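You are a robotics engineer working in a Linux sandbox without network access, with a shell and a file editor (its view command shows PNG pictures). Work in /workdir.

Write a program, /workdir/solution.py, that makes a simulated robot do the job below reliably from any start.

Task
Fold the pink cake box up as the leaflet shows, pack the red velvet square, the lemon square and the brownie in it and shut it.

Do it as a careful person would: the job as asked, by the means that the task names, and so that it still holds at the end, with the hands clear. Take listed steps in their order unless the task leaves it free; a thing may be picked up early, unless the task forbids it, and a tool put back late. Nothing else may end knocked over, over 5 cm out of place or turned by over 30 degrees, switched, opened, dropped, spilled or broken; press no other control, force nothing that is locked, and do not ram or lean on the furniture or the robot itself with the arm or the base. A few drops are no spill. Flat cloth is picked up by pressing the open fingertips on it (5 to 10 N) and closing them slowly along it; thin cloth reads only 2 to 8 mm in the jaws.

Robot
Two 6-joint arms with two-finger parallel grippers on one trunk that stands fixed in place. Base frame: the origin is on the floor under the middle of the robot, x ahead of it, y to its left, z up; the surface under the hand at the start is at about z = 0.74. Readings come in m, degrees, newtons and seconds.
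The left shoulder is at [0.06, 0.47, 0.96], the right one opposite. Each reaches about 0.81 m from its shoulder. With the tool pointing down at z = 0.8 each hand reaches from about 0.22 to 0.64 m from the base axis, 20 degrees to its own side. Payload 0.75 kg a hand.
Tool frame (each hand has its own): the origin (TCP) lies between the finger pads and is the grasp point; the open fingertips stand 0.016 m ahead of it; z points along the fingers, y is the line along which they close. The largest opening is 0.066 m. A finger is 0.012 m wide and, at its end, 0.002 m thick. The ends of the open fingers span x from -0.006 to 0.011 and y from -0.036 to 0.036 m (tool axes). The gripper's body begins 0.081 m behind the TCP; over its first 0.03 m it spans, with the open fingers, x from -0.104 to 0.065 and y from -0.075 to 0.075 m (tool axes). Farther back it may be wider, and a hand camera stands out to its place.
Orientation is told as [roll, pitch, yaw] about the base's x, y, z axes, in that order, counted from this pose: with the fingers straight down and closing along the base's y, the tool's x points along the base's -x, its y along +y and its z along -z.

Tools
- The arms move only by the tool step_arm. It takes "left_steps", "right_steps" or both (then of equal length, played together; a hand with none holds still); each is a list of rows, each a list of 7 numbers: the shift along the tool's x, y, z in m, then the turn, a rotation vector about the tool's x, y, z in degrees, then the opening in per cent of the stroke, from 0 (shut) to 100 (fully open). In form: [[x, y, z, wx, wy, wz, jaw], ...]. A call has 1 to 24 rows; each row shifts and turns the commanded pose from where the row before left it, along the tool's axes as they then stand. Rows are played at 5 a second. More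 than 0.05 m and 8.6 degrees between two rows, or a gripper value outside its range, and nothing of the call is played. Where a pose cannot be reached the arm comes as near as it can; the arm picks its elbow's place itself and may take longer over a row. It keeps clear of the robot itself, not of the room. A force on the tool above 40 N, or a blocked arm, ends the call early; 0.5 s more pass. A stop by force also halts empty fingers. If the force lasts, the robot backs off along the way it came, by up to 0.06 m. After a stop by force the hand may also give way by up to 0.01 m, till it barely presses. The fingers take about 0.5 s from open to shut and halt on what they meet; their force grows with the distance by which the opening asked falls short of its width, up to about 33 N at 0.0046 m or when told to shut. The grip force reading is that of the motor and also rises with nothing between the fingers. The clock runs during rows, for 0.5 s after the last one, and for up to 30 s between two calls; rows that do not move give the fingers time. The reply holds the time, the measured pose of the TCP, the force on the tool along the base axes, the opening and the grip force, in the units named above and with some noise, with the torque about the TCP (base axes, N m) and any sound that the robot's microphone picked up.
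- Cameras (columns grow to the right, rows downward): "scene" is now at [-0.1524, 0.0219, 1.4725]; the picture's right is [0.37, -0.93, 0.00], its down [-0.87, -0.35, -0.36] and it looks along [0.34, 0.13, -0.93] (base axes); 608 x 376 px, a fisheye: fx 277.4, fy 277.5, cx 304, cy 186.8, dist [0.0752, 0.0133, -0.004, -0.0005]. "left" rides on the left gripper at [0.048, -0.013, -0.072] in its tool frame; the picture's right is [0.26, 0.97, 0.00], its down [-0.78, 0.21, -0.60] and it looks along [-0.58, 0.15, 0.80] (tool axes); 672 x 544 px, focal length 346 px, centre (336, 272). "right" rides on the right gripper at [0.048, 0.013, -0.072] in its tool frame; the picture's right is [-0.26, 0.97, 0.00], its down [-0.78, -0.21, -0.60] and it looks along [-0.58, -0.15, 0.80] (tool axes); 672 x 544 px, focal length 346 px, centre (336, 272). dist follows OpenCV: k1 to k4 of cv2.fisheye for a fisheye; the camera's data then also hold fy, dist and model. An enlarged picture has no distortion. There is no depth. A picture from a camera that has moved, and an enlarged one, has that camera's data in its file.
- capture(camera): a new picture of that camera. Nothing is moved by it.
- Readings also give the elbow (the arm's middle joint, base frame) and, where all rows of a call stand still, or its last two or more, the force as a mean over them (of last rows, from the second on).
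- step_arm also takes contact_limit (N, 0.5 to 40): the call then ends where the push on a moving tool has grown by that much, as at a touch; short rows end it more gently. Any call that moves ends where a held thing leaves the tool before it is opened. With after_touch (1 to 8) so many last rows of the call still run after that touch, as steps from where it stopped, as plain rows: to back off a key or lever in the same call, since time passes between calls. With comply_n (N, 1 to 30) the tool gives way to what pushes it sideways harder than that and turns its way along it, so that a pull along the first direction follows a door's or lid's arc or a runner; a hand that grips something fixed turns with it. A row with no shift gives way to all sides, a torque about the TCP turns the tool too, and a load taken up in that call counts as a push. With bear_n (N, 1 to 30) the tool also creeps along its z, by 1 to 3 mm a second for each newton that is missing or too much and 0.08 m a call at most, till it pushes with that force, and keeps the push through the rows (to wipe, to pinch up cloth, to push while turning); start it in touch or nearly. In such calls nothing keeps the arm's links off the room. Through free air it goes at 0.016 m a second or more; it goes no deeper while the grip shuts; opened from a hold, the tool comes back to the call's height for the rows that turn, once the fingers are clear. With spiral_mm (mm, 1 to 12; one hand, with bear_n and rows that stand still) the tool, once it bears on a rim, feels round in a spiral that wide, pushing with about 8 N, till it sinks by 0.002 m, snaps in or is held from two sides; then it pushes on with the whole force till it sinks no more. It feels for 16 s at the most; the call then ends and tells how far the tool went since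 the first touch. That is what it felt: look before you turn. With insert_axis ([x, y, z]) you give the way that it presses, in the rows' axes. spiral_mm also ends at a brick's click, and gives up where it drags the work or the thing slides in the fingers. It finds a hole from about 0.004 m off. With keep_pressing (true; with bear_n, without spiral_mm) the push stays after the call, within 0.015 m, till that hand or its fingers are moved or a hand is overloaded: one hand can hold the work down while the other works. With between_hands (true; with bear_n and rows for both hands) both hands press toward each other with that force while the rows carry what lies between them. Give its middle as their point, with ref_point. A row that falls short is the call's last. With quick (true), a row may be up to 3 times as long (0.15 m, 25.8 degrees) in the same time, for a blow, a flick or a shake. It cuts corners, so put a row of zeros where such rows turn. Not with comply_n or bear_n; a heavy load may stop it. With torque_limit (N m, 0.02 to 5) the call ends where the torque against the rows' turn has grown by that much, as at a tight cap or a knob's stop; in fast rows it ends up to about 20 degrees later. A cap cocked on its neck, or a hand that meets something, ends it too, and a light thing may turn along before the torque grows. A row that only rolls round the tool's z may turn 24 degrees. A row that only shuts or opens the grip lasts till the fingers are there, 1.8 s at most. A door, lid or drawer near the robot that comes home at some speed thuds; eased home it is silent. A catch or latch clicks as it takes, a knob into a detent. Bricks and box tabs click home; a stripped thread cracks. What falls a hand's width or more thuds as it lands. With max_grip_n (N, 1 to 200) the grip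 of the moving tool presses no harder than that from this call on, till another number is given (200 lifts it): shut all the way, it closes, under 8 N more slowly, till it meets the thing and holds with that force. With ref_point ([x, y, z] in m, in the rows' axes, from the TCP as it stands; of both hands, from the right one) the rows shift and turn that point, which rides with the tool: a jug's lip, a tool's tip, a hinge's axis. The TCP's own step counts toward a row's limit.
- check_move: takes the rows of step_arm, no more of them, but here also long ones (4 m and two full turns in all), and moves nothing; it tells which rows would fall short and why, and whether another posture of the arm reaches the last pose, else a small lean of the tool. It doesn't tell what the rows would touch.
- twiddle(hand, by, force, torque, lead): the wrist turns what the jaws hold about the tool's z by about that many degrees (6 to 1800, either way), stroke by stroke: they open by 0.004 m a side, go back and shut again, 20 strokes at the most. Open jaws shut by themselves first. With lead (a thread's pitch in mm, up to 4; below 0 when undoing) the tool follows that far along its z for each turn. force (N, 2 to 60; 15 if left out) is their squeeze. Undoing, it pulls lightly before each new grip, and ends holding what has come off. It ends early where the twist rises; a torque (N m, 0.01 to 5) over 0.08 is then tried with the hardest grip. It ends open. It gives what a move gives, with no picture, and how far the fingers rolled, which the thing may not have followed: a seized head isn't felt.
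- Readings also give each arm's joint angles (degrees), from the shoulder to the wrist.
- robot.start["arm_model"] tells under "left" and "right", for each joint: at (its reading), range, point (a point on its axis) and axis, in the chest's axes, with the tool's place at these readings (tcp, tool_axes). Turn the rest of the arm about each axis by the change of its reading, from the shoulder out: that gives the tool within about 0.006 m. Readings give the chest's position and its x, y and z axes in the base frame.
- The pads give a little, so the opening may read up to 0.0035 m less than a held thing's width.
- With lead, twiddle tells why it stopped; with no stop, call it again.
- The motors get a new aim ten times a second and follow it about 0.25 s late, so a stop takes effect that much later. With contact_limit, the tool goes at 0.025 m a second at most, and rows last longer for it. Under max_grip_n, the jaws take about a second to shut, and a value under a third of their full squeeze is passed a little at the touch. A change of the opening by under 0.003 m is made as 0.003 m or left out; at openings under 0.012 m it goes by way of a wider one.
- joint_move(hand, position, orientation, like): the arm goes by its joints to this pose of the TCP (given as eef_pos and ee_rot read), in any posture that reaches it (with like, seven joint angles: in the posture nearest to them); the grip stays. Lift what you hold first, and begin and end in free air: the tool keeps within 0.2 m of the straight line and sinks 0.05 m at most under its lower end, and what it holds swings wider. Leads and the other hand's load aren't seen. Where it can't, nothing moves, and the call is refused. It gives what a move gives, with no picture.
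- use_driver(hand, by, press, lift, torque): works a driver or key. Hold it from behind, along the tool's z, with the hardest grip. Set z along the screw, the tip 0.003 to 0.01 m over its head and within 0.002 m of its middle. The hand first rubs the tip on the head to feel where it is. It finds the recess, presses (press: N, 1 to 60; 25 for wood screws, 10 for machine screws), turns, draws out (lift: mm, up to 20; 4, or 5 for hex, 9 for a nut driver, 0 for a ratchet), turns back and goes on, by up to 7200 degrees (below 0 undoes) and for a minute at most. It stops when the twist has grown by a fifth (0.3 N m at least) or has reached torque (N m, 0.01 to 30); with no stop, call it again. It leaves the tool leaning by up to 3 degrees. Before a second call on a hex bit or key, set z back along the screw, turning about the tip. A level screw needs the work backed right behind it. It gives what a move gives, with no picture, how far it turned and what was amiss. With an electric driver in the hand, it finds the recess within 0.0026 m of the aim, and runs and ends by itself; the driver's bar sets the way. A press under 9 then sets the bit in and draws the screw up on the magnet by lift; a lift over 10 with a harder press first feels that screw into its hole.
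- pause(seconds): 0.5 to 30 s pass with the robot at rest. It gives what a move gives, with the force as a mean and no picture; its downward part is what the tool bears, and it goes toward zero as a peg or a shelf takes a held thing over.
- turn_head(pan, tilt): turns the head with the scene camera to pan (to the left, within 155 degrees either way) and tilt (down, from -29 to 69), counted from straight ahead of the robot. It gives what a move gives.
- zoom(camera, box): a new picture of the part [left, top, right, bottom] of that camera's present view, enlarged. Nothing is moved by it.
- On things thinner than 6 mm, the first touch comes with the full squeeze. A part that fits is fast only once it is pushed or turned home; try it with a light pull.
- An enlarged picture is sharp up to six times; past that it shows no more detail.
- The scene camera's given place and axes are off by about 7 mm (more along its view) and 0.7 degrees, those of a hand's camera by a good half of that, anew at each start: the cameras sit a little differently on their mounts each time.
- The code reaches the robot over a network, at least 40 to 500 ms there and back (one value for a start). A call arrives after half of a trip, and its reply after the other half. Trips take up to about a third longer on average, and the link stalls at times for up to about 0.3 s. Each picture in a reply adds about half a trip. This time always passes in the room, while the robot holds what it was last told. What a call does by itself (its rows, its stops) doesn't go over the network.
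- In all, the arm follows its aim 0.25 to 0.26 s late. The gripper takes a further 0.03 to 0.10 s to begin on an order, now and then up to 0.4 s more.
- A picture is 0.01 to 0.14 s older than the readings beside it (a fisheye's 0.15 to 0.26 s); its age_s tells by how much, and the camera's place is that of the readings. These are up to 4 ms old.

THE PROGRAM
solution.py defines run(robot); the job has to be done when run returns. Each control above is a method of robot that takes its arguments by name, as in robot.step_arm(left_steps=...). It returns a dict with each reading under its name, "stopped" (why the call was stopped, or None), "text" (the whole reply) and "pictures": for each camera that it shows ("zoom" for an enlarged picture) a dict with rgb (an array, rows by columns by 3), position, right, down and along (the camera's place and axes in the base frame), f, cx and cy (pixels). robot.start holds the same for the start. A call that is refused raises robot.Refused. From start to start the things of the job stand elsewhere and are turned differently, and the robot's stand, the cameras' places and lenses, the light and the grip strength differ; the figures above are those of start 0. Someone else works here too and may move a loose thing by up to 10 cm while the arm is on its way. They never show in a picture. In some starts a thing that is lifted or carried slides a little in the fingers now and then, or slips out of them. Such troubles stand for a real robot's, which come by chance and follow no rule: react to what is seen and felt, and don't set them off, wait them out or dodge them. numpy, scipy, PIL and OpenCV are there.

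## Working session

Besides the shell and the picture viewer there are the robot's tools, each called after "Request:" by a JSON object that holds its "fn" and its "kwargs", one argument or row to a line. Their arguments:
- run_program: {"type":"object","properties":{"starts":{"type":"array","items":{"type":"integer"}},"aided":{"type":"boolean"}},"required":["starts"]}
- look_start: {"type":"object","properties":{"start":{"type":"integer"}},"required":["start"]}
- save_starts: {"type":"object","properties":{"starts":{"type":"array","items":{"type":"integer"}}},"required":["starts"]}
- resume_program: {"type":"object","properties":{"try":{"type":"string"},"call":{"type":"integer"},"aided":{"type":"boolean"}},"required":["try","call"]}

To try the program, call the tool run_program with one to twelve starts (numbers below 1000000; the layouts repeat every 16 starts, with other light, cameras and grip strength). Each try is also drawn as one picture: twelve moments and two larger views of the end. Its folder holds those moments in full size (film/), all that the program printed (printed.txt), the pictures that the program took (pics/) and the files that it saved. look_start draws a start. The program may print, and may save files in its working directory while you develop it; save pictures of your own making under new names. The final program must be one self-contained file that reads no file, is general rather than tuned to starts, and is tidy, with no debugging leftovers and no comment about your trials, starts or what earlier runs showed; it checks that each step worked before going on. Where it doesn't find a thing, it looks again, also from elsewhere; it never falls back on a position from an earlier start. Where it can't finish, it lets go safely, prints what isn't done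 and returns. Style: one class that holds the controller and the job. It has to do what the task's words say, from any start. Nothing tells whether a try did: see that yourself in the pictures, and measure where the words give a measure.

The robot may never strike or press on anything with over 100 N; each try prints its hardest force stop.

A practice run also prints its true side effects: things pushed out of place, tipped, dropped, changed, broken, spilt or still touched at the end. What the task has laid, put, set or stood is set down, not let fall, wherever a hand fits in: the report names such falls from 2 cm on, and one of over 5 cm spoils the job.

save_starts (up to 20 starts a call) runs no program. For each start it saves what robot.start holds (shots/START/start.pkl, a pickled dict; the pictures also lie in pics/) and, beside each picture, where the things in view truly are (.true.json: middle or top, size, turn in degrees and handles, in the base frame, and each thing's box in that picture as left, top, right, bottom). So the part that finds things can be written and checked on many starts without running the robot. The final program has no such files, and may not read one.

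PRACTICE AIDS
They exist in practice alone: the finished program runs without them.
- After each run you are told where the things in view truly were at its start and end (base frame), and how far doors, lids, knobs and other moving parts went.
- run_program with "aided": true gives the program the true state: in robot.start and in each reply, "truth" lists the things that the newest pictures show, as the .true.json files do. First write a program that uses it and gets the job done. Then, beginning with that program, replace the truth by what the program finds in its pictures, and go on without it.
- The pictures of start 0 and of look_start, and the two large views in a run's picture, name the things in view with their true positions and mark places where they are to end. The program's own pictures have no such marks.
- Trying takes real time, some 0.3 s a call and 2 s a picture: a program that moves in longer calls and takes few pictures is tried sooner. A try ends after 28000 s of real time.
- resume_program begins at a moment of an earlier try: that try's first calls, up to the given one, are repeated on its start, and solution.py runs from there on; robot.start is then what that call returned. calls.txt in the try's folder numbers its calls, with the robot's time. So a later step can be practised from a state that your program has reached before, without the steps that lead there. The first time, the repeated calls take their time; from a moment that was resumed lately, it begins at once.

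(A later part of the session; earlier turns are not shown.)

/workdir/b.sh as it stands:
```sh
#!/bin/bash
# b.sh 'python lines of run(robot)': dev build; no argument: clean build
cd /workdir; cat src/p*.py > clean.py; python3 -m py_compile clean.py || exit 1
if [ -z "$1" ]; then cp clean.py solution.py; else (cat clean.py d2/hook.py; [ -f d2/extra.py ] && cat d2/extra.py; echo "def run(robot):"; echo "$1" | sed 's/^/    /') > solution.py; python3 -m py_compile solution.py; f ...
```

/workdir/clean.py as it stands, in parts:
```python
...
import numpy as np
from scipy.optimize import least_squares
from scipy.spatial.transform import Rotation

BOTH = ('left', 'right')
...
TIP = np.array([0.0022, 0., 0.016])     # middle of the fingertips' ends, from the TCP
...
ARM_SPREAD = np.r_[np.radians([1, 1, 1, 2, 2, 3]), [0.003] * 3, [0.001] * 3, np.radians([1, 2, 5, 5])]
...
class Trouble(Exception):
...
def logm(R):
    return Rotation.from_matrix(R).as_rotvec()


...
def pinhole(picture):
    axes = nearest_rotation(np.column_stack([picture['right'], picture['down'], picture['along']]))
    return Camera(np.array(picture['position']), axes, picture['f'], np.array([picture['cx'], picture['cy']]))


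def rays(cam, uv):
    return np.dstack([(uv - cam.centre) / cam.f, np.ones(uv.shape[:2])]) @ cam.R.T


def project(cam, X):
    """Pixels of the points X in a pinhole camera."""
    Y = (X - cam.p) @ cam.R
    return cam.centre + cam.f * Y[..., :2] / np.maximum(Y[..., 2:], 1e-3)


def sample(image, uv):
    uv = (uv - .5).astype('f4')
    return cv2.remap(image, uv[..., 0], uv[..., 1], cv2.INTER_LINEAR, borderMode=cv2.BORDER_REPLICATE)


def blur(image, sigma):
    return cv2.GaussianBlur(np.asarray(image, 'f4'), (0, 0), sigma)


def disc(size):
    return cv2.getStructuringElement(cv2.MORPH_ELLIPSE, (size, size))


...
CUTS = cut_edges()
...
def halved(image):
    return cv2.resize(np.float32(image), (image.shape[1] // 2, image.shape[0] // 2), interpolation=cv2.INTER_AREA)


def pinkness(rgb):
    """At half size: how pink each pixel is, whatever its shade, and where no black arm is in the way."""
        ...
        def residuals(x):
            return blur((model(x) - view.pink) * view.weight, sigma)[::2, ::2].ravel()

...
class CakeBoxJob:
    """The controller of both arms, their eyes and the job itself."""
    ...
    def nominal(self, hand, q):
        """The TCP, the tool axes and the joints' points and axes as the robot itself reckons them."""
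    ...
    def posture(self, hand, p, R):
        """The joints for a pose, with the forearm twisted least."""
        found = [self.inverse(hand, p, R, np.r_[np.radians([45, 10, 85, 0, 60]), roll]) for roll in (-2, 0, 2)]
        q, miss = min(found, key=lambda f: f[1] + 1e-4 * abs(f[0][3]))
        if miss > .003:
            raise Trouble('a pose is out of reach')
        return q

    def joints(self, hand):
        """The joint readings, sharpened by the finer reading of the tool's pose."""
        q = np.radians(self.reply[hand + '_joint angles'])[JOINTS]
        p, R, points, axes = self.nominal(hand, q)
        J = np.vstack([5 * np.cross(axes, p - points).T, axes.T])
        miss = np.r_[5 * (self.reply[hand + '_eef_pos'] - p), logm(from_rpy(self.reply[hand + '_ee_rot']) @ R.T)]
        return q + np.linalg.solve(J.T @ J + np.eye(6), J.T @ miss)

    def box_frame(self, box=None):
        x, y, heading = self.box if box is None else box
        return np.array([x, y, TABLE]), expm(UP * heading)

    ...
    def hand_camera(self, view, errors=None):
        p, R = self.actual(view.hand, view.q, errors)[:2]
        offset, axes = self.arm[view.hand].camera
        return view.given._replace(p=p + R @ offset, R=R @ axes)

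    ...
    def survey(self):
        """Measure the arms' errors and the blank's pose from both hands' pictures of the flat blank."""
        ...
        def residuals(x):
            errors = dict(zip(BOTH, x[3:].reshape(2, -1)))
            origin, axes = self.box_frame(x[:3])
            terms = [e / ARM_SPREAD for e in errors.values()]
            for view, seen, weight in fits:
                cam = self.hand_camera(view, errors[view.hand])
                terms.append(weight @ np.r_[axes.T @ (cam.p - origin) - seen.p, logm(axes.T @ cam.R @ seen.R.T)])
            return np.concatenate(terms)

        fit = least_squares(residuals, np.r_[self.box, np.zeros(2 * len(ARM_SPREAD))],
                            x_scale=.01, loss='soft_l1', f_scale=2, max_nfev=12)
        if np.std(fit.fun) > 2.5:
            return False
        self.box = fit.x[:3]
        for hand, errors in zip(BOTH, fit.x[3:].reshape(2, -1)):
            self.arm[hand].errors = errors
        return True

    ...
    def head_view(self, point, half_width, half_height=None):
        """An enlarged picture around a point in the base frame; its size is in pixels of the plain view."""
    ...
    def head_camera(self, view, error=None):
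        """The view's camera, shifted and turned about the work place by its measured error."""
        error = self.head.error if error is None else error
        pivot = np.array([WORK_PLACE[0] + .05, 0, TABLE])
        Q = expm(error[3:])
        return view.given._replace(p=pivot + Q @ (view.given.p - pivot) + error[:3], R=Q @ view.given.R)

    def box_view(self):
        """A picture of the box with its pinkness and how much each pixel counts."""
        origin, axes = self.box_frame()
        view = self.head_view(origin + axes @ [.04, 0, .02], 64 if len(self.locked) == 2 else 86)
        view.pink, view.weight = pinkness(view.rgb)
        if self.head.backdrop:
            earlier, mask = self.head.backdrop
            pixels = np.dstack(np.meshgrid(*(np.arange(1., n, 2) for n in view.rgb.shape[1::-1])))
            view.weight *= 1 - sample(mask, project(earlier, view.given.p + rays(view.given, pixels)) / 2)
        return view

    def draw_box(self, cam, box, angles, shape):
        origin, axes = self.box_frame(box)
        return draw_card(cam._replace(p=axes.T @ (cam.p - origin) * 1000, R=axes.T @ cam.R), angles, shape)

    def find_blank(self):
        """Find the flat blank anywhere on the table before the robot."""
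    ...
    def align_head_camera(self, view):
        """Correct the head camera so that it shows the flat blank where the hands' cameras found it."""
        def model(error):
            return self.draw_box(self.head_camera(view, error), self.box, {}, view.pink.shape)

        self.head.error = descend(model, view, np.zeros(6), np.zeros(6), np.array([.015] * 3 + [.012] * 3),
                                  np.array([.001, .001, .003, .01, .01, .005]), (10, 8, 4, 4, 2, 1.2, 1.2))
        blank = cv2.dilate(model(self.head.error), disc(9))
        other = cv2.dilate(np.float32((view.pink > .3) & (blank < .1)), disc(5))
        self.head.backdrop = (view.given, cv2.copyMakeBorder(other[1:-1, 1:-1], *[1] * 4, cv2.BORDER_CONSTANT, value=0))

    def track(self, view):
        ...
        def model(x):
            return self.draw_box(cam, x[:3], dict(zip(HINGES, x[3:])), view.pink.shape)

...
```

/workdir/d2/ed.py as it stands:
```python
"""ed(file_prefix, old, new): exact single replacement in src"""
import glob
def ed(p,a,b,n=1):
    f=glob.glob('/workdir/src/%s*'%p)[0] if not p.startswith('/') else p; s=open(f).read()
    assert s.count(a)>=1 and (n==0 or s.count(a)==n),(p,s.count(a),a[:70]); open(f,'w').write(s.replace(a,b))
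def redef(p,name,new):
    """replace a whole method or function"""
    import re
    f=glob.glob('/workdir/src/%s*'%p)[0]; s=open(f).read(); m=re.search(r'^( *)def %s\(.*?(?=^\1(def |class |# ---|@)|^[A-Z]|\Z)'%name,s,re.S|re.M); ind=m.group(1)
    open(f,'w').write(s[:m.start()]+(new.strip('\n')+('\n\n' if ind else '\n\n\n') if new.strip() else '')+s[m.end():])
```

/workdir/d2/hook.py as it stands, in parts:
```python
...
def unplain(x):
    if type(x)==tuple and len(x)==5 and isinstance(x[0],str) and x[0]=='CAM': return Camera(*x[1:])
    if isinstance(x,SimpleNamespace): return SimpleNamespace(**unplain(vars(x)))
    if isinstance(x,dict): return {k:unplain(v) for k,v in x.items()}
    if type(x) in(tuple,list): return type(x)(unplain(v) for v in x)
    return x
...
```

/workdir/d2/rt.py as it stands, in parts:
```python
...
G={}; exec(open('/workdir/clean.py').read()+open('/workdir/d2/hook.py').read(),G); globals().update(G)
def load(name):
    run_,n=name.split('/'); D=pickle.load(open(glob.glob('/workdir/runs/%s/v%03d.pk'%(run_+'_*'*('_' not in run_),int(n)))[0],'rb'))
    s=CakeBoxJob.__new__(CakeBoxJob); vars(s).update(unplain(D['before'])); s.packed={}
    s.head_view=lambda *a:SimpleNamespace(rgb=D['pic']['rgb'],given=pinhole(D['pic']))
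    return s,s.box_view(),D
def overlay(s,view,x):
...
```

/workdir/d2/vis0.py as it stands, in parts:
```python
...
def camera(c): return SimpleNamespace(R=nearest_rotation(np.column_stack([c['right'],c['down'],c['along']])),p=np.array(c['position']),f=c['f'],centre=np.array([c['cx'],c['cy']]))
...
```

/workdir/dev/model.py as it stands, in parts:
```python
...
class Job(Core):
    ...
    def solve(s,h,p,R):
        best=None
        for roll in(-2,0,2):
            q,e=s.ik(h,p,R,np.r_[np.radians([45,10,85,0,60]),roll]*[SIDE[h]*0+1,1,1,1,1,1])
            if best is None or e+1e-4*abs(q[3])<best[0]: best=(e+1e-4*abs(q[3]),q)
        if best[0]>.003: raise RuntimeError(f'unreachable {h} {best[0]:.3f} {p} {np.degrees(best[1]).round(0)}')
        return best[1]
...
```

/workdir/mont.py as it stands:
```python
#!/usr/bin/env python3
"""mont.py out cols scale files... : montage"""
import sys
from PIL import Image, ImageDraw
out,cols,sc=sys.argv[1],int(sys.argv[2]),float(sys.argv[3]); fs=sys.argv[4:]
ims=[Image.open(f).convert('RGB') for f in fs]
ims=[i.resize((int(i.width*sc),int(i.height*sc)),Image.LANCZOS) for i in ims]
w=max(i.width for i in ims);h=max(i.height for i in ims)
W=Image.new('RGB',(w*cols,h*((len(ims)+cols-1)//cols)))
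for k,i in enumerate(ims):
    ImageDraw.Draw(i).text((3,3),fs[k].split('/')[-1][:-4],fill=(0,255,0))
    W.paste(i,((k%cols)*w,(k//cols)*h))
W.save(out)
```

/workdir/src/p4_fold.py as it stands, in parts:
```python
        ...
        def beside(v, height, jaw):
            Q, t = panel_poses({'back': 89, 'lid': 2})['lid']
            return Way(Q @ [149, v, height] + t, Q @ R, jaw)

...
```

View /tmp/m.png

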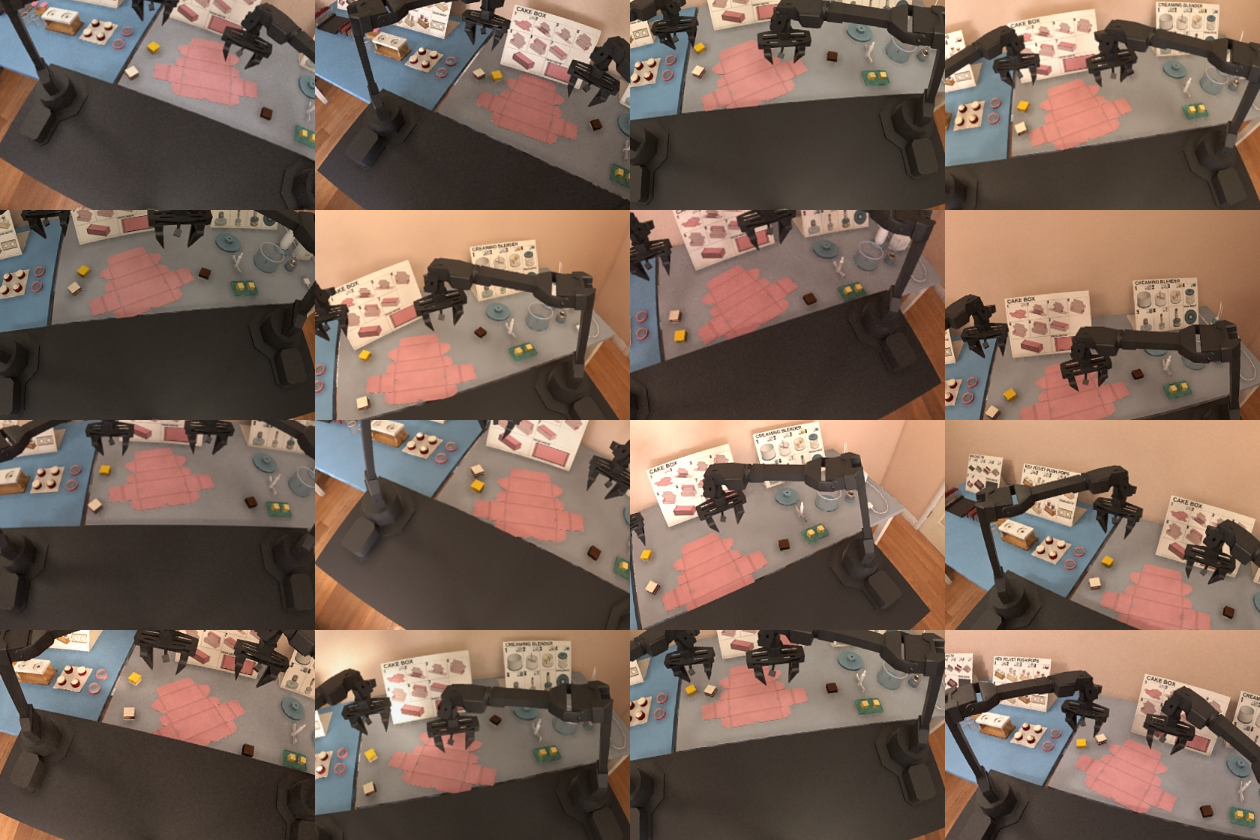

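```bash
cd /workdir && python3 - <<'E'
exec(open('d2/ed.py').read())
redef('p3','box_view','''
    def box_view(self):
        """A picture of the box with its pinkness and how much each pixel counts."""
        origin, axes = self.box_frame()
        view = self.head_view(origin + axes @ [.04, 0, .02], 64 if len(self.locked) == 2 else 86)
        view.pink, view.weight = pinkness(view.rgb)
        view.glare = halved(np.clip((blur(view.rgb[..., 0], .8) - 200) / 25, 0, 1))
        if self.head.backdrop:
            earlier, masks = self.head.backdrop
            pixels = np.dstack(np.meshgrid(*(np.arange(1., n, 2) for n in view.rgb.shape[1::-1])))
            pink, bright = cv2.split(sample(masks, project(earlier, view.given.p + rays(view.given, pixels)) / 2))
            view.weight *= (1 - pink) * (1 - bright * view.glare * (1 - view.pink))
            view.pink = np.maximum(view.pink, view.glare * (1 - bright))
        return view
''')
ed('p3',"""        blank = cv2.dilate(model(self.head.error), disc(9))
        other = cv2.dilate(np.float32((view.pink > .3) & (blank < .1)), disc(5))
        self.head.backdrop = (view.given, cv2.copyMakeBorder(other[1:-1, 1:-1], *[1] * 4, cv2.BORDER_CONSTANT, value=0))
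""","""        beside = cv2.dilate(model(self.head.error), disc(9)) < .1
        masks = np.float32(np.dstack([view.pink > .3, halved(view.rgb[..., 0]) > 175]) & beside[..., None])
        self.head.backdrop = (view.given, cv2.dilate(masks, disc(5)))
''""".rstrip("'"))
s=open('d2/rt.py').read()
s=s.replace("    s.head_view=lambda","    fix_backdrop(s,run_)\n    s.head_view=lambda")
s=s.replace("def load(name):","""def fix_backdrop(s,run_):
    b=s.head.backdrop
    if b is None or b[1].ndim==3: return
    st=glob.glob('/workdir/runs/%s'%(run_+'_*'*('_' not in run_)))[0].split('_')[-1]
    for f in sorted(glob.glob('/workdir/runs/*_%s/v*.pk'%st)):
        D=pickle.load(open(f,'rb'))
        if np.allclose(pinhole(D['pic']).R,b[0].R): break
    else: raise SystemExit('no backdrop')
    bright=cv2.dilate(np.float32(halved(D['pic']['rgb'][...,0])>175),disc(5))
    B=unplain(D['before']); blank=cv2.dilate(s.draw_box(s.head_camera(SimpleNamespace(given=b[0])),B['box'],{},b[1].shape),disc(9))<.1
    s.head.backdrop=(b[0],np.dstack([b[1],bright*blank]).astype('f4'))
def load(name):""")
open('d2/rt.py','w').write(s)
E
./b.sh && python3 d2/rt.py -s 071/228 071/175 069/128 069/102
```

```text
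071/228 roll_back m0 1.0s [-1.9 -1.2  0.7] F64(?) B83(?) Lbe-8(?) Rbe-8(?) Rw6(?)
071/175 prise_wing m0 0.8s [-2.  -1.1  0.8] Rw13(?)
069/128 squeeze_front m0 0.7s [-2.  -0.8  0.2] F65(?)
069/102 prise_front m1 0.6s [-3.3 -1.   0.9] F25(?)
```

View /tmp/rt.png

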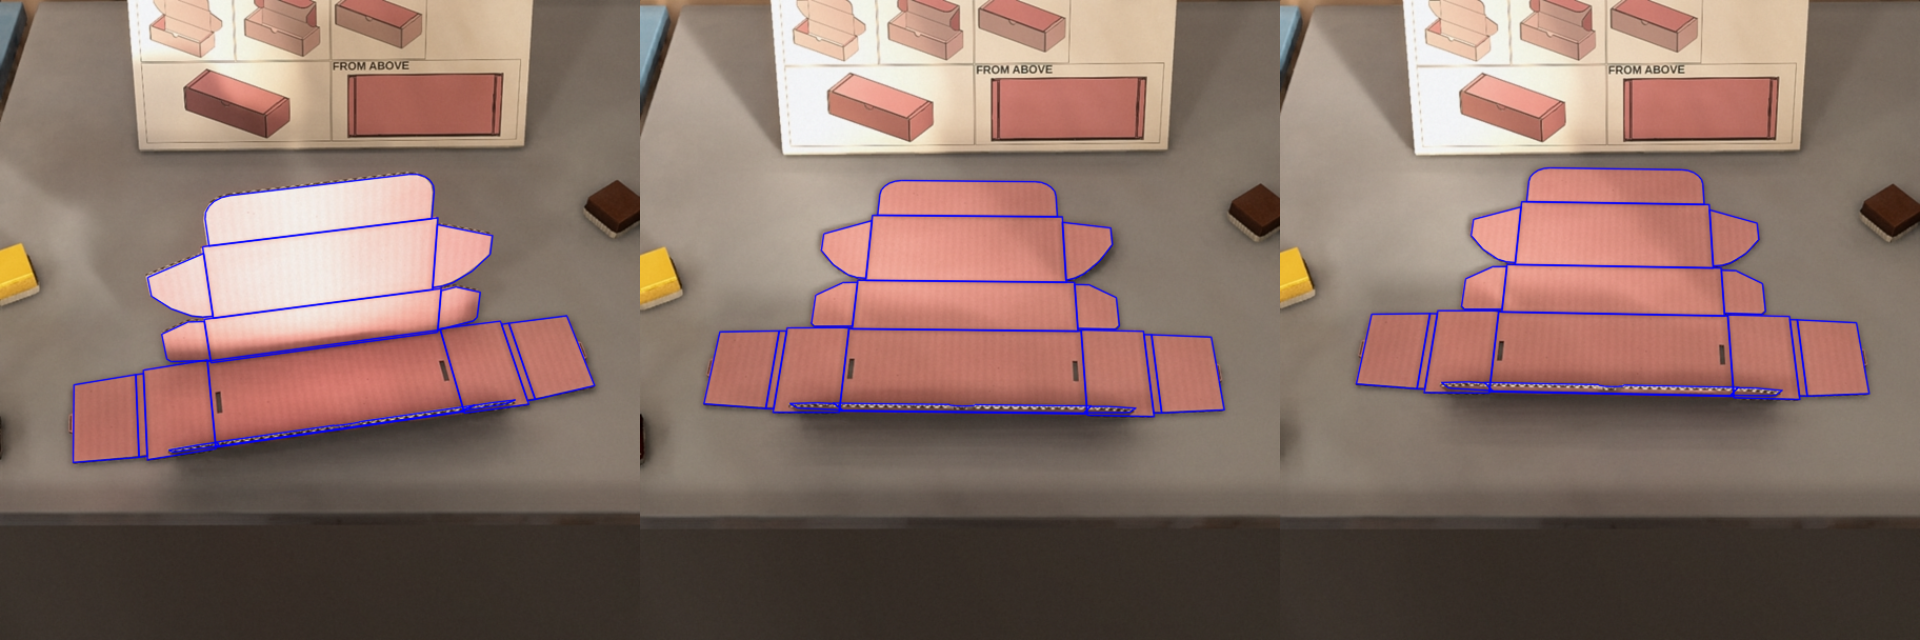

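```bash
cd /workdir && ./b.sh "s=begin(robot); s.limit=26; play(s,None,'lock_sides')"
```

```text
(no output)
```

Request:
{"fn": "run_program", "kwargs": {
  "starts": [2,14],
  "aided": true
}}

```text
start 2: the program ran to its end; ended at 863 s after 394 calls; force stops 6, the hardest at 40 N; side effects: none; picture: runs/072_start2/film.png
truly, at the start (base frame, m): pink cake box middle [0.331, 0.067, 0.741], turned -70.0 degrees; red velvet square middle [0.415, 0.312, 0.755], turned -31.0 degrees; pink cake box inside top [0.335, 0.068, 0.743], turned -70.0 degrees; lemon square middle [0.556, 0.323, 0.754], turned -55.0 degrees; brownie middle [0.433, -0.281, 0.752], turned 74.0 degrees; pink cake box right front ear middle [0.306, -0.074, 0.741], turned to -0.0 degrees (shut 90.0, open 0.0); pink cake box front wall middle [0.263, 0.042, 0.741], turned to -0.0 degrees (shut 90.0, open 0.0); pink cake box right outer wall middle [0.377, -0.063, 0.741], turned to -0.0 degrees (shut 90.0, open 0.0); pink cake box right wall top middle [0.388, -0.093, 0.741], turned to -0.0 degrees (shut 90.0, open 0.0); pink cake box left lid wing middle [0.427, 0.226, 0.741], turned to 0.0 degrees (shut 90.0, open 0.0); pink cake box left back ear middle [0.356, 0.207, 0.741], turned to 0.0 degrees (shut 90.0, open 0.0); pink cake box right inner wall middle [0.399, -0.123, 0.741], turned to -0.0 degrees (shut 90.0, open 0.0); pink cake box left inner wall middle [0.263, 0.256, 0.741], turned to -0.0 degrees (shut 90.0, open 0.0); pink cake box left wall top middle [0.274, 0.227, 0.741], turned to -0.0 degrees (shut 90.0, open 0.0); pink cake box right back ear middle [0.44, -0.026, 0.741], turned to 0.0 degrees (shut 90.0, open 0.0); pink cake box left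 outer wall middle [0.285, 0.196, 0.741], turned to -0.0 degrees (shut 90.0, open 0.0)
truly, at the end (base frame, m): pink cake box middle [0.36, -0.038, 0.741], turned -89.0 degrees; red velvet square middle [0.415, 0.312, 0.755], turned -31.0 degrees; pink cake box inside top [0.364, -0.038, 0.743], turned -89.0 degrees; lemon square middle [0.556, 0.323, 0.754], turned -55.0 degrees; brownie middle [0.433, -0.281, 0.752], turned 74.0 degrees; butter cube middle [0.315, -0.433, 0.757], turned -85.0 degrees; butter plate middle [0.315, -0.46, 0.744], turned -90.0 degrees; butter cube middle [0.315, -0.487, 0.757], turned -94.0 degrees; creaming paddle middle [0.445, -0.46, 0.786], turned 0.0 degrees; push pop lid middle [0.43, 0.473, 0.754], turned -90.0 degrees; pink cake box right wall top middle [0.361, -0.144, 0.799], turned to 93.3 degrees (shut 90.0, open 0.0); pink cake box right lid wing middle [0.451, -0.155, 0.831], turned to 4.7 degrees (shut 90.0, open 0.0); pink cake box right front ear middle [0.313, -0.144, 0.774], turned to 88.5 degrees (shut 90.0, open 0.0); pink cake box right outer wall middle [0.361, -0.147, 0.771], turned to 88.8 degrees (shut 90.0, open 0.0); swirl-topped sponge middle [0.437, 0.572, 0.766], turned -90.0 degrees; pink cake box right inner wall middle [0.361, -0.14, 0.771], turned to 86.0 degrees (shut 90.0, open 0.0)
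truly, parts that move: pink cake box right front ear turns from 90 (shut) to 0 (open) degrees: -0 at the start, -2 to 130.3 on the way, 88.5 at the end; pink cake box front wall turns from 90 (shut) to 0 (open) degrees: -0 at the start, -0 to 122.3 on the way, 47.9 at the end; pink cake box right outer wall turns from 90 (shut) to 0 (open) degrees: -0 at the start, -0.1 to 90.1 on the way, 88.8 at the end; pink cake box right wall top turns from 90 (shut) to 0 (open) degrees: -0 at the start, -1.4 to 94.3 on the way, 93.3 at the end; pink cake box left lid wing turns from 90 (shut) to 0 (open) degrees: 0 at the start, 0 to 0.1 on the way, 0.1 at the end; pink cake box left back ear turns from 90 (shut) to 0 (open) degrees: 0 at the start, -23.5 to 131.3 on the way, 66.1 at the end; pink cake box right inner wall turns from 90 (shut) to 0 (open) degrees: -0 at the start, -0 to 109.1 on the way, 86 at the end; pink cake box left inner wall turns from 90 (shut) to 0 (open) degrees: -0 at the start, -0 to 137.5 on the way, 74 at the end
ise_wing | Rw14? | 1,12,-1 
#154 roll_back | B82 Lbe-8 Rbe-8? Rw7? | -22,13,9 
#163 slide_blank |  | 1,-1,0 
#177 fold_ears l | F55? B72? Lfe74? Lbe67? | 1,0,0 
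#191 fold_ears r | Rfe70? Rbe70? | 0,0,0 
#206 prise_side r | Ri5 | 1,21,0 
#214 slide_blank | Rfe63? | 0,1,0 
#230 lift_side r | Rfe68? Ro34 Ri10 | 0,1,1 
#246 roll_side r | fl5? Rfe78? Rbe77? Ro90? Rt89(71) Ri95? | 0,2,1 
#255 lock_side r <click> | Rt89(94) | 0,1,1 
#268 prise_side l | Li10 Rfe78(89) | 0,-18,1 
#282 prise_side l | Li15 Rbe83? | -3,-26,1 
#301 lift_side l | Lo31? Li19(16) | -2,-25,1 ERR[ 2.3  1.6 -0.2] 
#315 roll_side l | Lo48? Lt61(25) Li44? | -1,-24,1 ERR[ 2.7  1.7 -0. ] 
roll_side: the arm was stopped: stopped in row 10 (left hand): the force on the tool passed its limit at 40 N (the readings are from after the stop); the commanded pose is now the measured one
#329 roll_side l STOP#323(stopped in row 10 (left hand) | Lw5? Lo45? Lt57(25) Li48? | -2,-25,1 
roll_side: the arm was stopped: stopped in row 10 (left hand): the force on the tool passed its limit at 40 N (the readings are from after the stop); the commanded pose is now the measured one
#342 roll_side l STOP#336(stopped in row 10 (left hand) | Lbe61? Lt59(25) Li46? Rbe88? | -2,-26,1 ERR[ 3.   1.5 -0.6] 
roll_side: the arm was stopped: stopped in row 10 (left hand): the force on the tool passed its limit at 40 N (the readings are from after the stop); the commanded pose is now the measured one
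#355 roll_side l STOP#349(stopped in row 10 (left hand) | F49 Lt62? Li43? Ri93(85) | -2,-28,1 ERR[ 3.3  1.6 -0.3] 
roll_side: the arm was stopped: stopped in row 9 (left hand): the force on the tool passed its limit at 40 N (the readings are from after the stop); the commanded pose is now the measured one
#368 roll_side l STOP#362(stopped in row 9 (left hand)) | F46 Lt59? Li46? | -2,-29,1 ERR[ 2.9  1.4 -0.1] 
roll_side: the arm was stopped: stopped in row 10 (left hand): the force on the tool passed its limit at 40 N (the readings are from after the stop); the commanded pose is now the measured one
#381 roll_side l STOP#375(stopped in row 10 (left hand) | B67? Lt57? | -2,-29,1 ERR[ 2.8  1.3 -0.2] 
roll_side: the arm was stopped: stopped in row 11 (left hand): the force on the tool passed its limit at 40 N (the readings are from after the stop); the commanded pose is now the measured one
#394 roll_side l STOP#388(stopped in row 11 (left hand) |  | -3,-31,1 ERR[ 3.4  1.1 -0.1] 
NOT DONE: dev limit 
end #394 sim 862s real 854s cpu 33s

start 14: the program ran to its end; ended at 153 s after 146 calls; force stops 0; side effects: none; picture: runs/072_start14/film.png
truly, at the start (base frame, m): pink cake box middle [0.402, 0.035, 0.741], turned -88.0 degrees; red velvet square middle [0.496, 0.223, 0.755], turned -120.0 degrees; pink cake box inside top [0.406, 0.035, 0.743], turned -88.0 degrees; lemon square middle [0.522, 0.317, 0.754], turned -155.0 degrees; brownie middle [0.422, -0.312, 0.752], turned 91.0 degrees; pink cake box left wall top middle [0.395, 0.205, 0.741], turned to -0.0 degrees (shut 90.0, open 0.0); pink cake box left outer wall middle [0.397, 0.173, 0.741], turned to -0.0 degrees (shut 90.0, open 0.0); pink cake box left inner wall middle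 [0.394, 0.236, 0.741], turned to -0.0 degrees (shut 90.0, open 0.0); pink cake box left front ear middle [0.326, 0.156, 0.741], turned to -0.0 degrees (shut 90.0, open 0.0); pink cake box left back ear middle [0.468, 0.162, 0.741], turned to 0.0 degrees (shut 90.0, open 0.0); pink cake box right front ear middle [0.335, -0.091, 0.741], turned to -0.0 degrees (shut 90.0, open 0.0); pink cake box front wall middle [0.329, 0.033, 0.741], turned to -0.0 degrees (shut 90.0, open 0.0); pink cake box right outer wall middle [0.407, -0.102, 0.741], turned to -0.0 degrees (shut 90.0, open 0.0); pink cake box right wall top middle [0.408, -0.134, 0.741], turned to -0.0 degrees (shut 90.0, open 0.0); pink cake box left lid wing middle [0.541, 0.158, 0.741], turned to 0.0 degrees (shut 90.0, open 0.0); pink cake box back wall middle [0.475, 0.038, 0.741], turned to -0.0 degrees (shut 90.0, open 0.0)
truly, at the end (base frame, m): pink cake box middle [0.402, 0.035, 0.741], turned -88.0 degrees; red velvet square middle [0.496, 0.223, 0.755], turned -120.0 degrees; pink cake box inside top [0.406, 0.035, 0.743], turned -88.0 degrees; lemon square middle [0.522, 0.317, 0.754], turned -155.0 degrees; brownie middle [0.422, -0.312, 0.752], turned 91.0 degrees; butter cube middle [0.315, -0.433, 0.757], turned -85.0 degrees; butter plate middle [0.315, -0.46, 0.744], turned -90.0 degrees; butter cube middle [0.315, -0.487, 0.757], turned -94.0 degrees; creaming paddle middle [0.445, -0.46, 0.786], turned 0.0 degrees; push pop lid middle [0.43, 0.473, 0.754], turned -90.0 degrees; pink cake box left inner wall middle [0.394, 0.236, 0.741], turned to -0.0 degrees (shut 90.0, open 0.0); pink cake box left wall top middle [0.395, 0.205, 0.741], turned to -0.0 degrees (shut 90.0, open 0.0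); push pop lid middle [0.52, 0.473, 0.754], turned -90.0 degrees; pink cake box left outer wall middle [0.397, 0.173, 0.741], turned to -0.0 degrees (shut 90.0, open 0.0); pink cake box left front ear middle [0.326, 0.156, 0.741], turned to -0.0 degrees (shut 90.0, open 0.0); swirl-topped sponge middle [0.437, 0.572, 0.766], turned -90.0 degrees
truly, parts that move: pink cake box left wall top turns from 90 (shut) to 0 (open) degrees: -0 at the start, -0 to -0 on the way, -0 at the end; pink cake box left outer wall turns from 90 (shut) to 0 (open) degrees: -0 at the start, -0 to -0 on the way, -0 at the end; pink cake box left inner wall turns from 90 (shut) to 0 (open) degrees: -0 at the start, -0 to -0 on the way, -0 at the end; pink cake box left front ear turns from 90 (shut) to 0 (open) degrees: -0 at the start, -0 to -0 on the way, -0 at the end; pink cake box left back ear turns from 90 (shut) to 0 (open) degrees: 0 at the start, 0 to 0 on the way, 0 at the end; pink cake box right front ear turns from 90 (shut) to 0 (open) degrees: -0 at the start, -0 to -0 on the way, -0 at the end; pink cake box front wall turns from 90 (shut) to 0 (open) degrees: -0 at the start, -0 to -0 on the way, -0 at the end; pink cake box right outer wall turns from 90 (shut) to 0 (open) degrees: -0 at the start, -0 to -0 on the way, -0 at the end
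NOT DONE: the flat box was not found 
end #146 sim 153s real 118s cpu 10s
```

```bash
cd /workdir && head -12 runs/072_start2/printed.txt; ls runs/072_start14/pics | head -24 | tr '\n' ' '; python3 - <<'E'
import cv2,numpy as np,glob
fs=[f for f in sorted(glob.glob('runs/072_start14/pics/*.png')) if 'left' in f or 'right' in f][2:18]
I=[cv2.resize(cv2.imread(f),(336,272)) for f in fs]
cv2.imwrite('/tmp/m.png',np.vstack([np.hstack(I[i:i+4]) for i in range(0,16,4)]))
E
```

```text
#43  |  | -35,73,20 off[3.8 5.9 0.8] 
#52 slide_blank |  | 0,2,2 
#74 prise_front | F25 | 12,1,2 
#85 squeeze_front | F64 | 24,2,3 
#94 slide_blank |  | -1,-2,0 
#109 prise_wing | Rw6? | 3,16,-2 
#118 slide_blank |  | 1,1,-1 
#131 prise_wing | Rw14? | 1,12,-1 
#154 roll_back | B82 Lbe-8 Rbe-8? Rw7? | -22,13,9 
#163 slide_blank |  | 1,-1,0 
#177 fold_ears l | F55? B72? Lfe74? Lbe67? | 1,0,0 
#191 fold_ears r | Rfe70? Rbe70? | 0,0,0 
000_left.json 000_left.png 000_right.json 000_right.png 000_scene.json 000_scene.png 006_scene.json 006_scene.png 007_zoom.json 007_zoom.png 012_left.json 012_left.png 013_right.json 013_right.png 020_left.json 020_left.png 021_right.json 021_right.png 026_left.json 026_left.png 027_right.json 027_right.png 032_left.json 032_left.png 
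```

View /tmp/m.png

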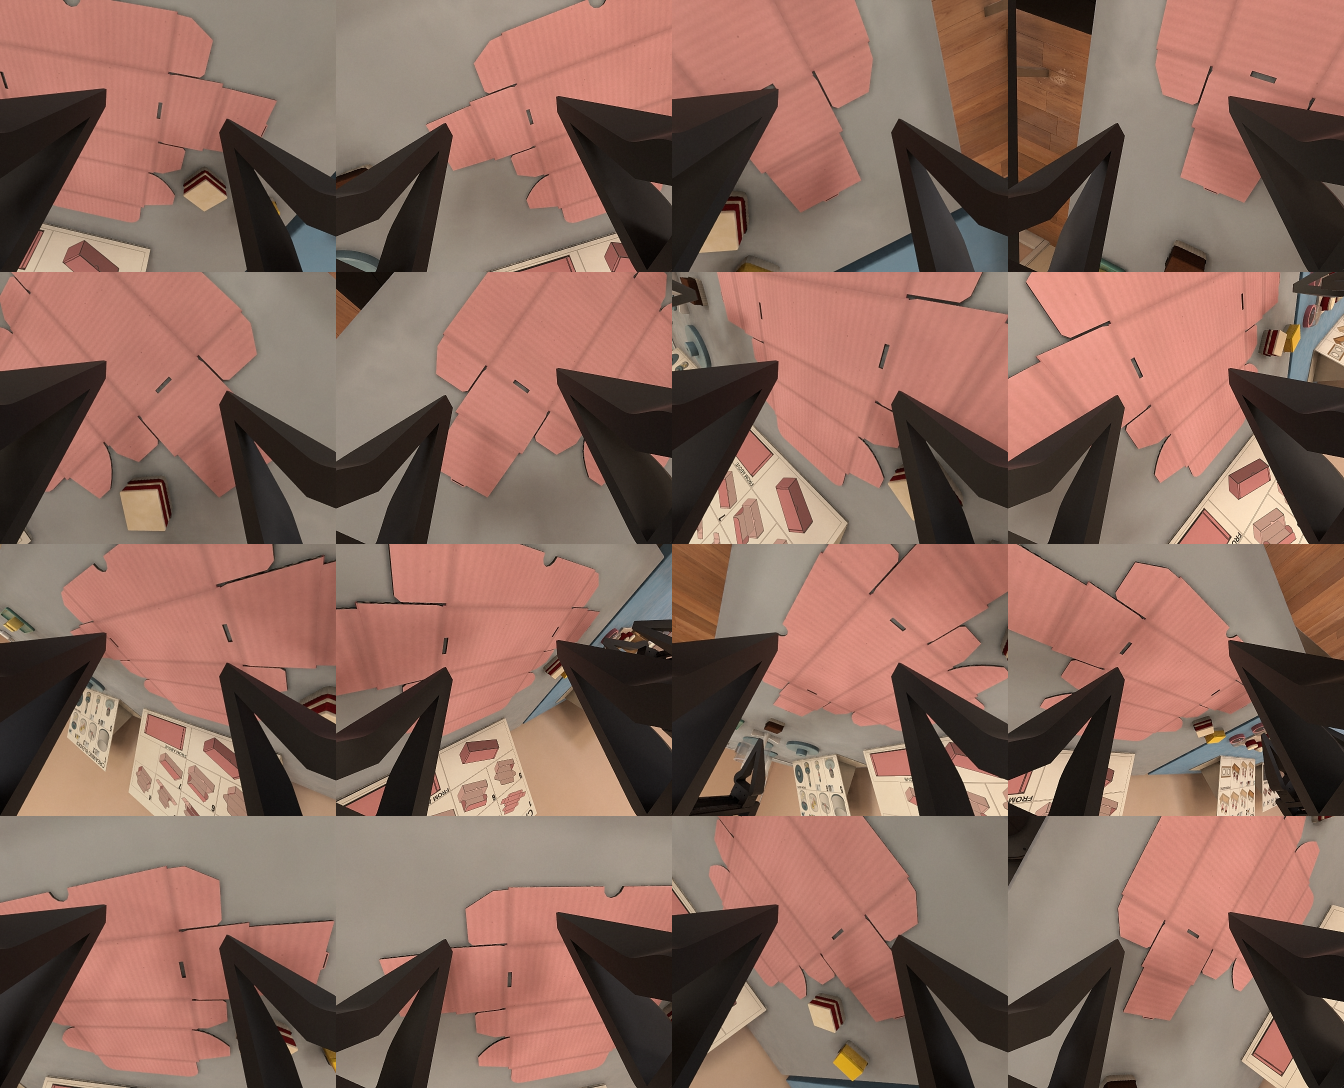

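```bash
cd /workdir && cat runs/072_start14/pics/012_left.json | head -c 600; echo; cat > d2/sv.py <<'E'
"""offline survey from a run's pictures: sv.py RUN [-s]"""
import sys,pickle,glob,json
G={}; exec(open('/workdir/clean.py').read()+open('/workdir/d2/hook.py').read(),G); globals().update(G)
def pic(f):
    P=json.load(open(f[:-3]+'json')); P['rgb']=cv2.imread(f)[...,::-1].copy(); return P
def setup(run):
    d=glob.glob('/workdir/runs/%s'%(run+'_*'*('_' not in run)))[0]; st=int(d.split('start')[1])
    S=pickle.load(open('/workdir/shots/%d/start.pkl'%(st if st<16 else 0),'rb')); s=CakeBoxJob(SimpleNamespace(start=S))
    fs=sorted(glob.glob(d+'/pics/*.png')); Z=[f for f in fs if 'zoom' in f]
    s.head_view=lambda *a:(lambda P:SimpleNamespace(rgb=P['rgb'],given=pinhole(P)))(pic(Z[0])); s.find_blank()
    views=[]
    for f in [f for f in fs if 'left' in f or 'right' in f][2:18]:
        h='left' if 'left' in f else 'right'; P=pic(f); c=pinhole(P); c0=pinhole(S['pictures'][h]); p0,R0=s.nominal(h,s.joints(h))[:2]
        R=c.R@c0.R.T@R0; p=c.p-R@R0.T@(c0.p-p0)
        views.append(SimpleNamespace(hand=h,q=s.posture(h,p+R@TIP,R),rgb=P['rgb'],given=c))
    return s,views
if __name__=='__main__':
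  for run in [a for a in sys.argv[1:] if a[0]!='-']:
    s,views=setup(run); it=iter(views); s.hand_view=lambda h:next(it); s.fly=s.play=s.settle=s.line=lambda *a:None
    L=s.locate_camera; I=[]; out=[]
    def loc(v):
        f=L(v); o,R=s.box_frame(); c=s.hand_camera(v); out.append('%s%d/%d:%.0f,%.1f'%(v.hand[0],f.matched,f.found,np.linalg.norm(R.T@(c.p-o)-f.cam.p)*1e3,np.degrees(np.linalg.norm(logm(R.T@c.R@f.cam.R.T)))))
        im=v.rgb.copy()
        for cam,col in((c._replace(p=R.T@(c.p-o),R=R.T@c.R),(0,255,0)),(f.cam,(0,0,255))):
            for u in project(cam,CUTS.p/1000): cv2.circle(im,tuple(np.int32(np.clip(u,-9,999))),2,col,-1)
        I.append(cv2.resize(im,(336,272),interpolation=cv2.INTER_AREA)); return f
    s.locate_camera=loc; b0=s.box.copy(); t=time.time(); ok=s.survey()
    print(run,ok,'%.1fs'%(time.time()-t),(s.box-b0)*[1e3,1e3,57.3],*out[::2],'|',*out[1::2])
    if '-s' in sys.argv: cv2.imwrite('/tmp/m.png',np.vstack([np.hstack(I[i:i+4]) for i in range(0,16,4)])[...,::-1])
E
./b.sh; python3 d2/sv.py 072_start2 061_start1 061_start13 061_start15 072_start14 -s
```

```text
{"position": [0.3225, 0.162, 0.9552], "right": [-0.2807, 0.9521, -0.1214], "down": [0.8603, 0.3057, 0.408], "along": [0.4256, 0.0101, -0.9049], "f": 346.3, "cx": 336.0, "cy": 272.0, "age_s": 0.032}
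072_start2 False 2.3s [0. 0. 0.] l168/179:9,4.8 l54/57:11,5.0 l131/139:13,5.0 l219/221:13,5.1 l223/225:11,5.1 l227/228:6,5.0 l199/212:7,5.1 l214/215:13,5.0 | r169/171:5,2.5 r80/81:3,1.9 r130/131:6,2.6 r212/213:7,2.7 r214/222:7,2.8 r233/235:5,2.6 r196/197:7,2.6 r205/211:7,2.8
061_start1 True 2.0s [ 3.6 -4.   0.7] l178/179:3,2.5 l87/88:4,1.6 l167/168:3,2.9 l198/198:5,2.8 l208/211:7,2.9 l273/275:6,2.6 l253/257:5,2.4 l206/210:3,3.0 | r175/175:5,4.3 r84/85:8,3.5 r146/148:4,4.5 r194/195:4,4.4 r223/224:5,4.4 r232/232:7,4.5 r229/229:6,4.3 r189/190:3,4.5
061_start13 True 1.9s [ 3.7 14.4 -0.2] l199/204:12,1.9 l83/84:13,2.0 l156/157:15,1.9 l210/220:14,1.8 l220/225:12,1.8 l230/231:10,1.8 l204/209:11,1.8 l188/199:15,2.0 | r172/174:12,3.7 r59/60:14,3.7 r175/179:12,3.7 r220/225:13,3.7 r250/253:12,3.9 r254/256:14,3.8 r246/253:11,3.7 r184/185:12,4.0
061_start15 True 2.1s [ 0.  15.1  0.2] l171/171:13,1.9 l87/88:12,1.6 l153/157:15,2.1 l199/199:16,1.8 l213/215:16,1.6 l230/231:14,1.9 l217/218:13,2.0 l206/211:16,1.6 | r177/180:7,3.6 r80/82:12,3.9 r179/181:12,3.9 r211/211:13,4.1 r207/210:14,4.0 r264/264:7,3.7 r249/256:6,3.7 r198/201:11,3.9
072_start14 True 2.0s [23.1  5.5  0.3] l206/207:30,7.1 l92/92:35,7.5 l165/170:34,7.0 l195/196:33,7.6 l241/242:27,8.0 l268/268:23,7.6 l288/294:28,7.3 l218/219:33,8.0 | r202/202:22,2.2 r84/86:24,1.8 r153/160:22,1.7 r215/221:23,1.2 r260/262:24,0.7 r262/263:23,1.4 r239/239:22,1.8 r234/240:22,0.4
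```

```bash
cd /workdir && cat >> d2/sv.py <<'E'
E
python3 - <<'E'
import sys; sys.argv=['x']; sys.path.insert(0,'d2')
import sv; from sv import *
LS=G['least_squares']
def ls(f,x,**k):
    r=LS(f,x,**k); print(' nfev',r.nfev,'std %.2f'%np.std(r.fun),'prior',np.abs(r.fun[:32]).max().round(1)); print(r.fun[:32].reshape(2,-1)); print(np.linalg.norm(r.fun[32:].reshape(-1,6),axis=1)); return r
G['least_squares']=ls
for run in '072_start2 061_start1 061_start13 072_start14'.split():
    s,views=setup(run); it=iter(views); s.hand_view=lambda h:next(it); s.fly=s.play=s.settle=s.line=lambda *a:None; print(run); s.survey()
    print([ (np.round(s.arm[h].camera[0]*1e3,1)) for h in BOTH])
E
```

```text
072_start2
 nfev 12 std 2.73 prior 4.5
[[ 0.8  0.4  0.2 -1.3 -0.2 -0.3 -0.2 -0.2  0.3  0.7 -2.1  0.9 -0.2 -0.  -0.  -0. ]
 [ 0.2 -0.  -0.4 -0.2 -1.  -0.1  0.5 -0.3 -0.  -0.6  1.4 -4.5  0.   0.1 -0.   0. ]]
[11.3  2.2  1.8  9.5  3.6  9.4  6.9  7.3  8.2 11.   2.3 12.7  1.9  8.9  3.5]
[array([ 47.3, -13.4, -87.9]), array([ 50.4,  11.4, -90.2])]
061_start1
 nfev 12 std 0.63 prior 0.9
[[ 0.3  0.2 -0.6  0.4  0.6  0.9 -0.1 -0.4  0.1 -0.1  0.2  0.4 -0.5  0.  -0.1 -0. ]
 [-0.9 -0.1  0.4  0.9  0.5  0.5  0.1 -0.4  0.4  0.1 -0.1  0.4  0.1 -0.3  0.1  0. ]]
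[1.5 0.8 2.2 2.3 1.9 2.4 1.3 1.  1.8 1.1 1.  2.5 1.5 2.1 1.2 1. ]
[array([ 45.9, -12.8, -87.6]), array([ 42.1,  10.9, -87.9])]
061_start13
 nfev 12 std 0.57 prior 1.2
[[-0.4 -0.2  0.6  0.   0.1 -0.9  0.7  0.2  0.7  0.2 -0.4 -0.1  0.2 -0.1  0.  -0. ]
 [-0.6 -0.1  0.   1.2  0.1  0.4  0.5  0.3  0.1 -0.2  1.2  0.4 -0.2 -0.   0.   0. ]]
[1.  1.4 2.1 1.3 1.  2.2 1.  1.7 1.4 1.8 1.2 1.3 0.7 2.  1. ]
[array([ 46.1, -15.1, -93.9]), array([ 45.4,  13.9, -89. ])]
072_start14
 nfev 12 std 1.45 prior 4.2
[[ 1.2  0.2 -0.2 -1.8 -1.7 -0.8  0.8  0.2  0.8 -4.2 -3.4 -0.5 -0.1  0.1 -0.  -0. ]
 [ 0.   0.2 -0.1 -0.8  0.   0.4  0.1  0.4  0.5  1.5  2.6 -0.2 -0.1  0.  -0.   0. ]]
[3.9 2.6 3.5 1.9 2.5 2.7 4.2 2.4 6.2 2.6 5.8 1.7 4.2 2.6 5.7 2.6]
[array([ 45.2, -12. , -84.8]), array([ 51.1,  15.4, -89.9])]
```

```bash
cd /workdir && python3 - <<'E'
exec(open('d2/ed.py').read())
ed('p3',"""        fit = least_squares(residuals, np.r_[self.box, np.zeros(2 * len(ARM_SPREAD))],
                            x_scale=.01, loss='soft_l1', f_scale=2, max_nfev=12)
        if np.std(fit.fun) > 2.5:
            return False
        self.box = fit.x[:3]
        for hand, errors in zip(BOTH, fit.x[3:].reshape(2, -1)):
""","""        x = np.r_[self.box, np.zeros(2 * len(ARM_SPREAD))]
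        for tolerance in (1000, 30, 6, 3, 2, 2):
            r = residuals(x)
            J = np.column_stack([(residuals(x + e * 1e-5) - r) / 1e-5 for e in np.eye(len(x))])
            weighted = J.T / np.hypot(1, r / tolerance)
            x = x - np.linalg.solve(weighted @ J, weighted @ r)
        if np.std(residuals(x)) > 2:
            return False
        self.box = x[:3]
        for hand, errors in zip(BOTH, x[3:].reshape(2, -1)):
""")
ed('p1',"from scipy.optimize import least_squares\n","")
E
./b.sh; python3 - <<'E'
import sys; sys.argv=['x']; sys.path.insert(0,'d2')
import sv; from sv import *
sd=np.std
def std(r): print(' std %.2f'%sd(r),'prior',np.abs(r[:32]).max().round(1),np.linalg.norm(r[32:].reshape(-1,6),axis=1)); return sd(r)
np.std=std
for run in '072_start2 061_start1 061_start13 072_start14'.split():
    s,views=setup(run); it=iter(views); s.hand_view=lambda h:next(it); s.fly=s.play=s.settle=s.line=lambda *a:None; print(run); s.survey(); print(s.box*[1e3,1e3,57.3])
E
python3 d2/rt.py -s 072_start2/282 072_start2/301 072_start2/315
```

```text
072_start2
 std 0.68 prior 2.3 [0.9 1.2 2.  1.2 1.6 1.2 1.2 1.4 1.8 1.1 2.  1.4 1.2 1.8 2. ]
[335.4  70.8  20.2]
061_start1
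 std 0.61 prior 0.9 [1.4 0.9 2.  2.2 1.9 2.2 1.3 0.8 1.8 1.3 0.9 2.5 1.3 1.9 1.2 1.1]
[395.6  16.3   4.7]
061_start13
 std 0.49 prior 1.2 [1.  1.3 2.3 1.2 1.  1.4 0.9 0.8 1.3 2.  1.  1.  0.6 1.4 0.9]
[342.9  13.8 -24. ]
072_start14
 std 0.85 prior 2.6 [1.4 1.5 2.7 2.  3.  1.3 1.7 1.  1.6 0.6 3.2 1.6 2.9 0.8 1.3 2.2]
[408.1  36.1   1.8]
072_start2/282 prise_side l m0 0.7s [5.1 7.  0.6] B71(?) fl5(?) Lfe72(?) Lbe67(?) Rfe79(89) Rbe83(?) Rt88(94) Ri93(?)
072_start2/301 lift_side l m0 0.8s [6.1 7.5 0.6] B71(?) fl5(?) Lfe74(?) Lbe67(?) Lo31(?) Rfe78(89) Rbe84(?) Rt88(94) Ri93(?)
072_start2/315 roll_side l m0 1.0s [6.5 7.6 0.8] B72(?) fl4(?) Lfe74(?) Lbe65(?) Lw4(?) Lo48(?) Lt61(25) Li44(?) Rfe78(89) Rbe85(?) Rt89(94) Ri93(?)
```

View /tmp/rt.png

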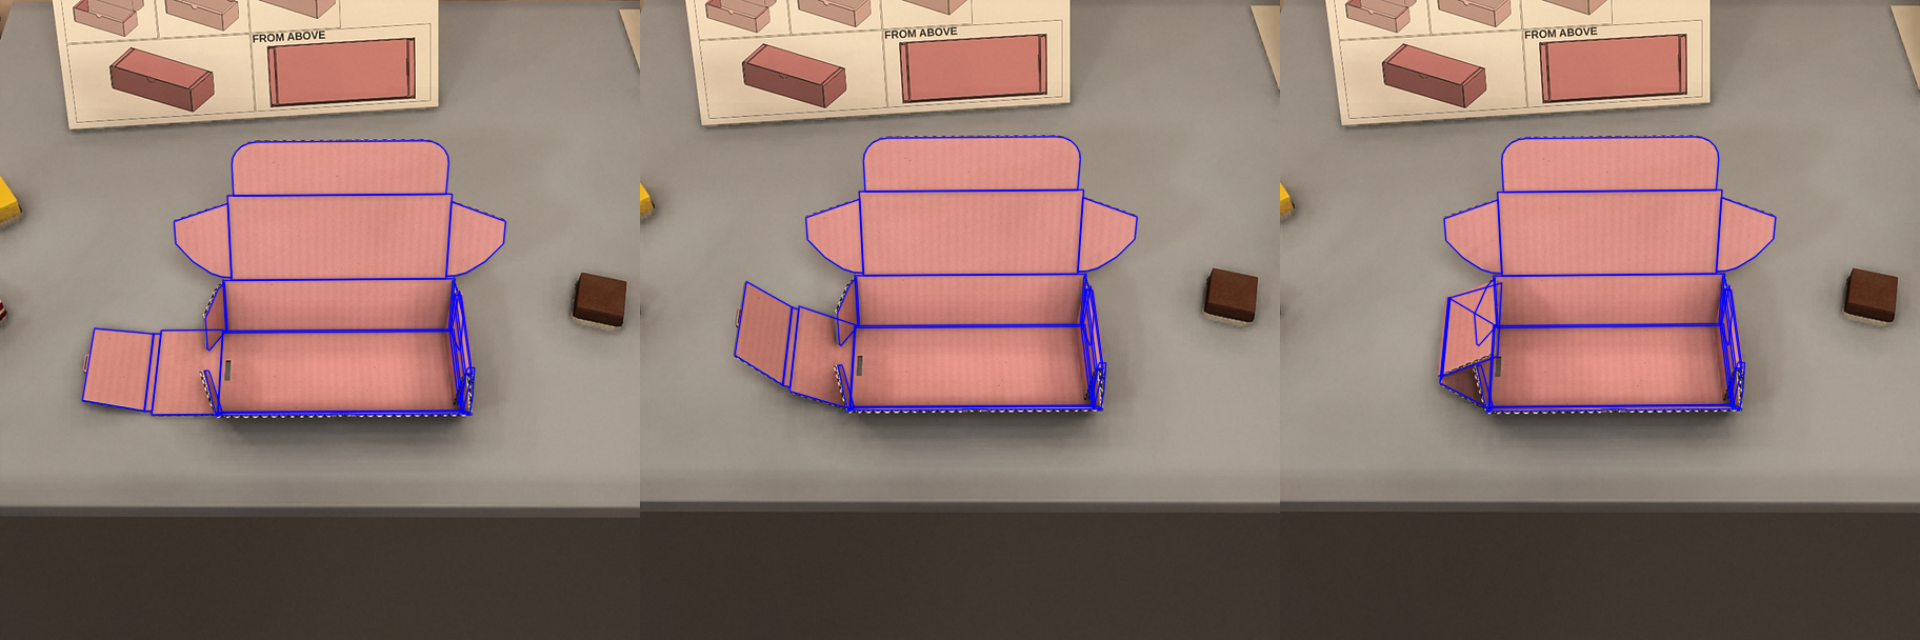

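```bash
cd /workdir && cat zs.sh; ./b.sh "s=begin(robot,'072_start2/301'); s.limit=1; s.watch('roll_side',12,at=(0,110,50),half=36); play(s,'lock_sides','lock_sides')"
```

```text
#!/bin/bash
# zs.sh run first count [cols scale]: montage of zoom pictures of a run
cd /workdir; f=($(ls runs/$1_*/pics/*_zoom.png)); python3 mont.py /tmp/m.png ${4:-3} ${5:-0.7} ${f[@]:$2:$3}; echo ${#f[@]}
```

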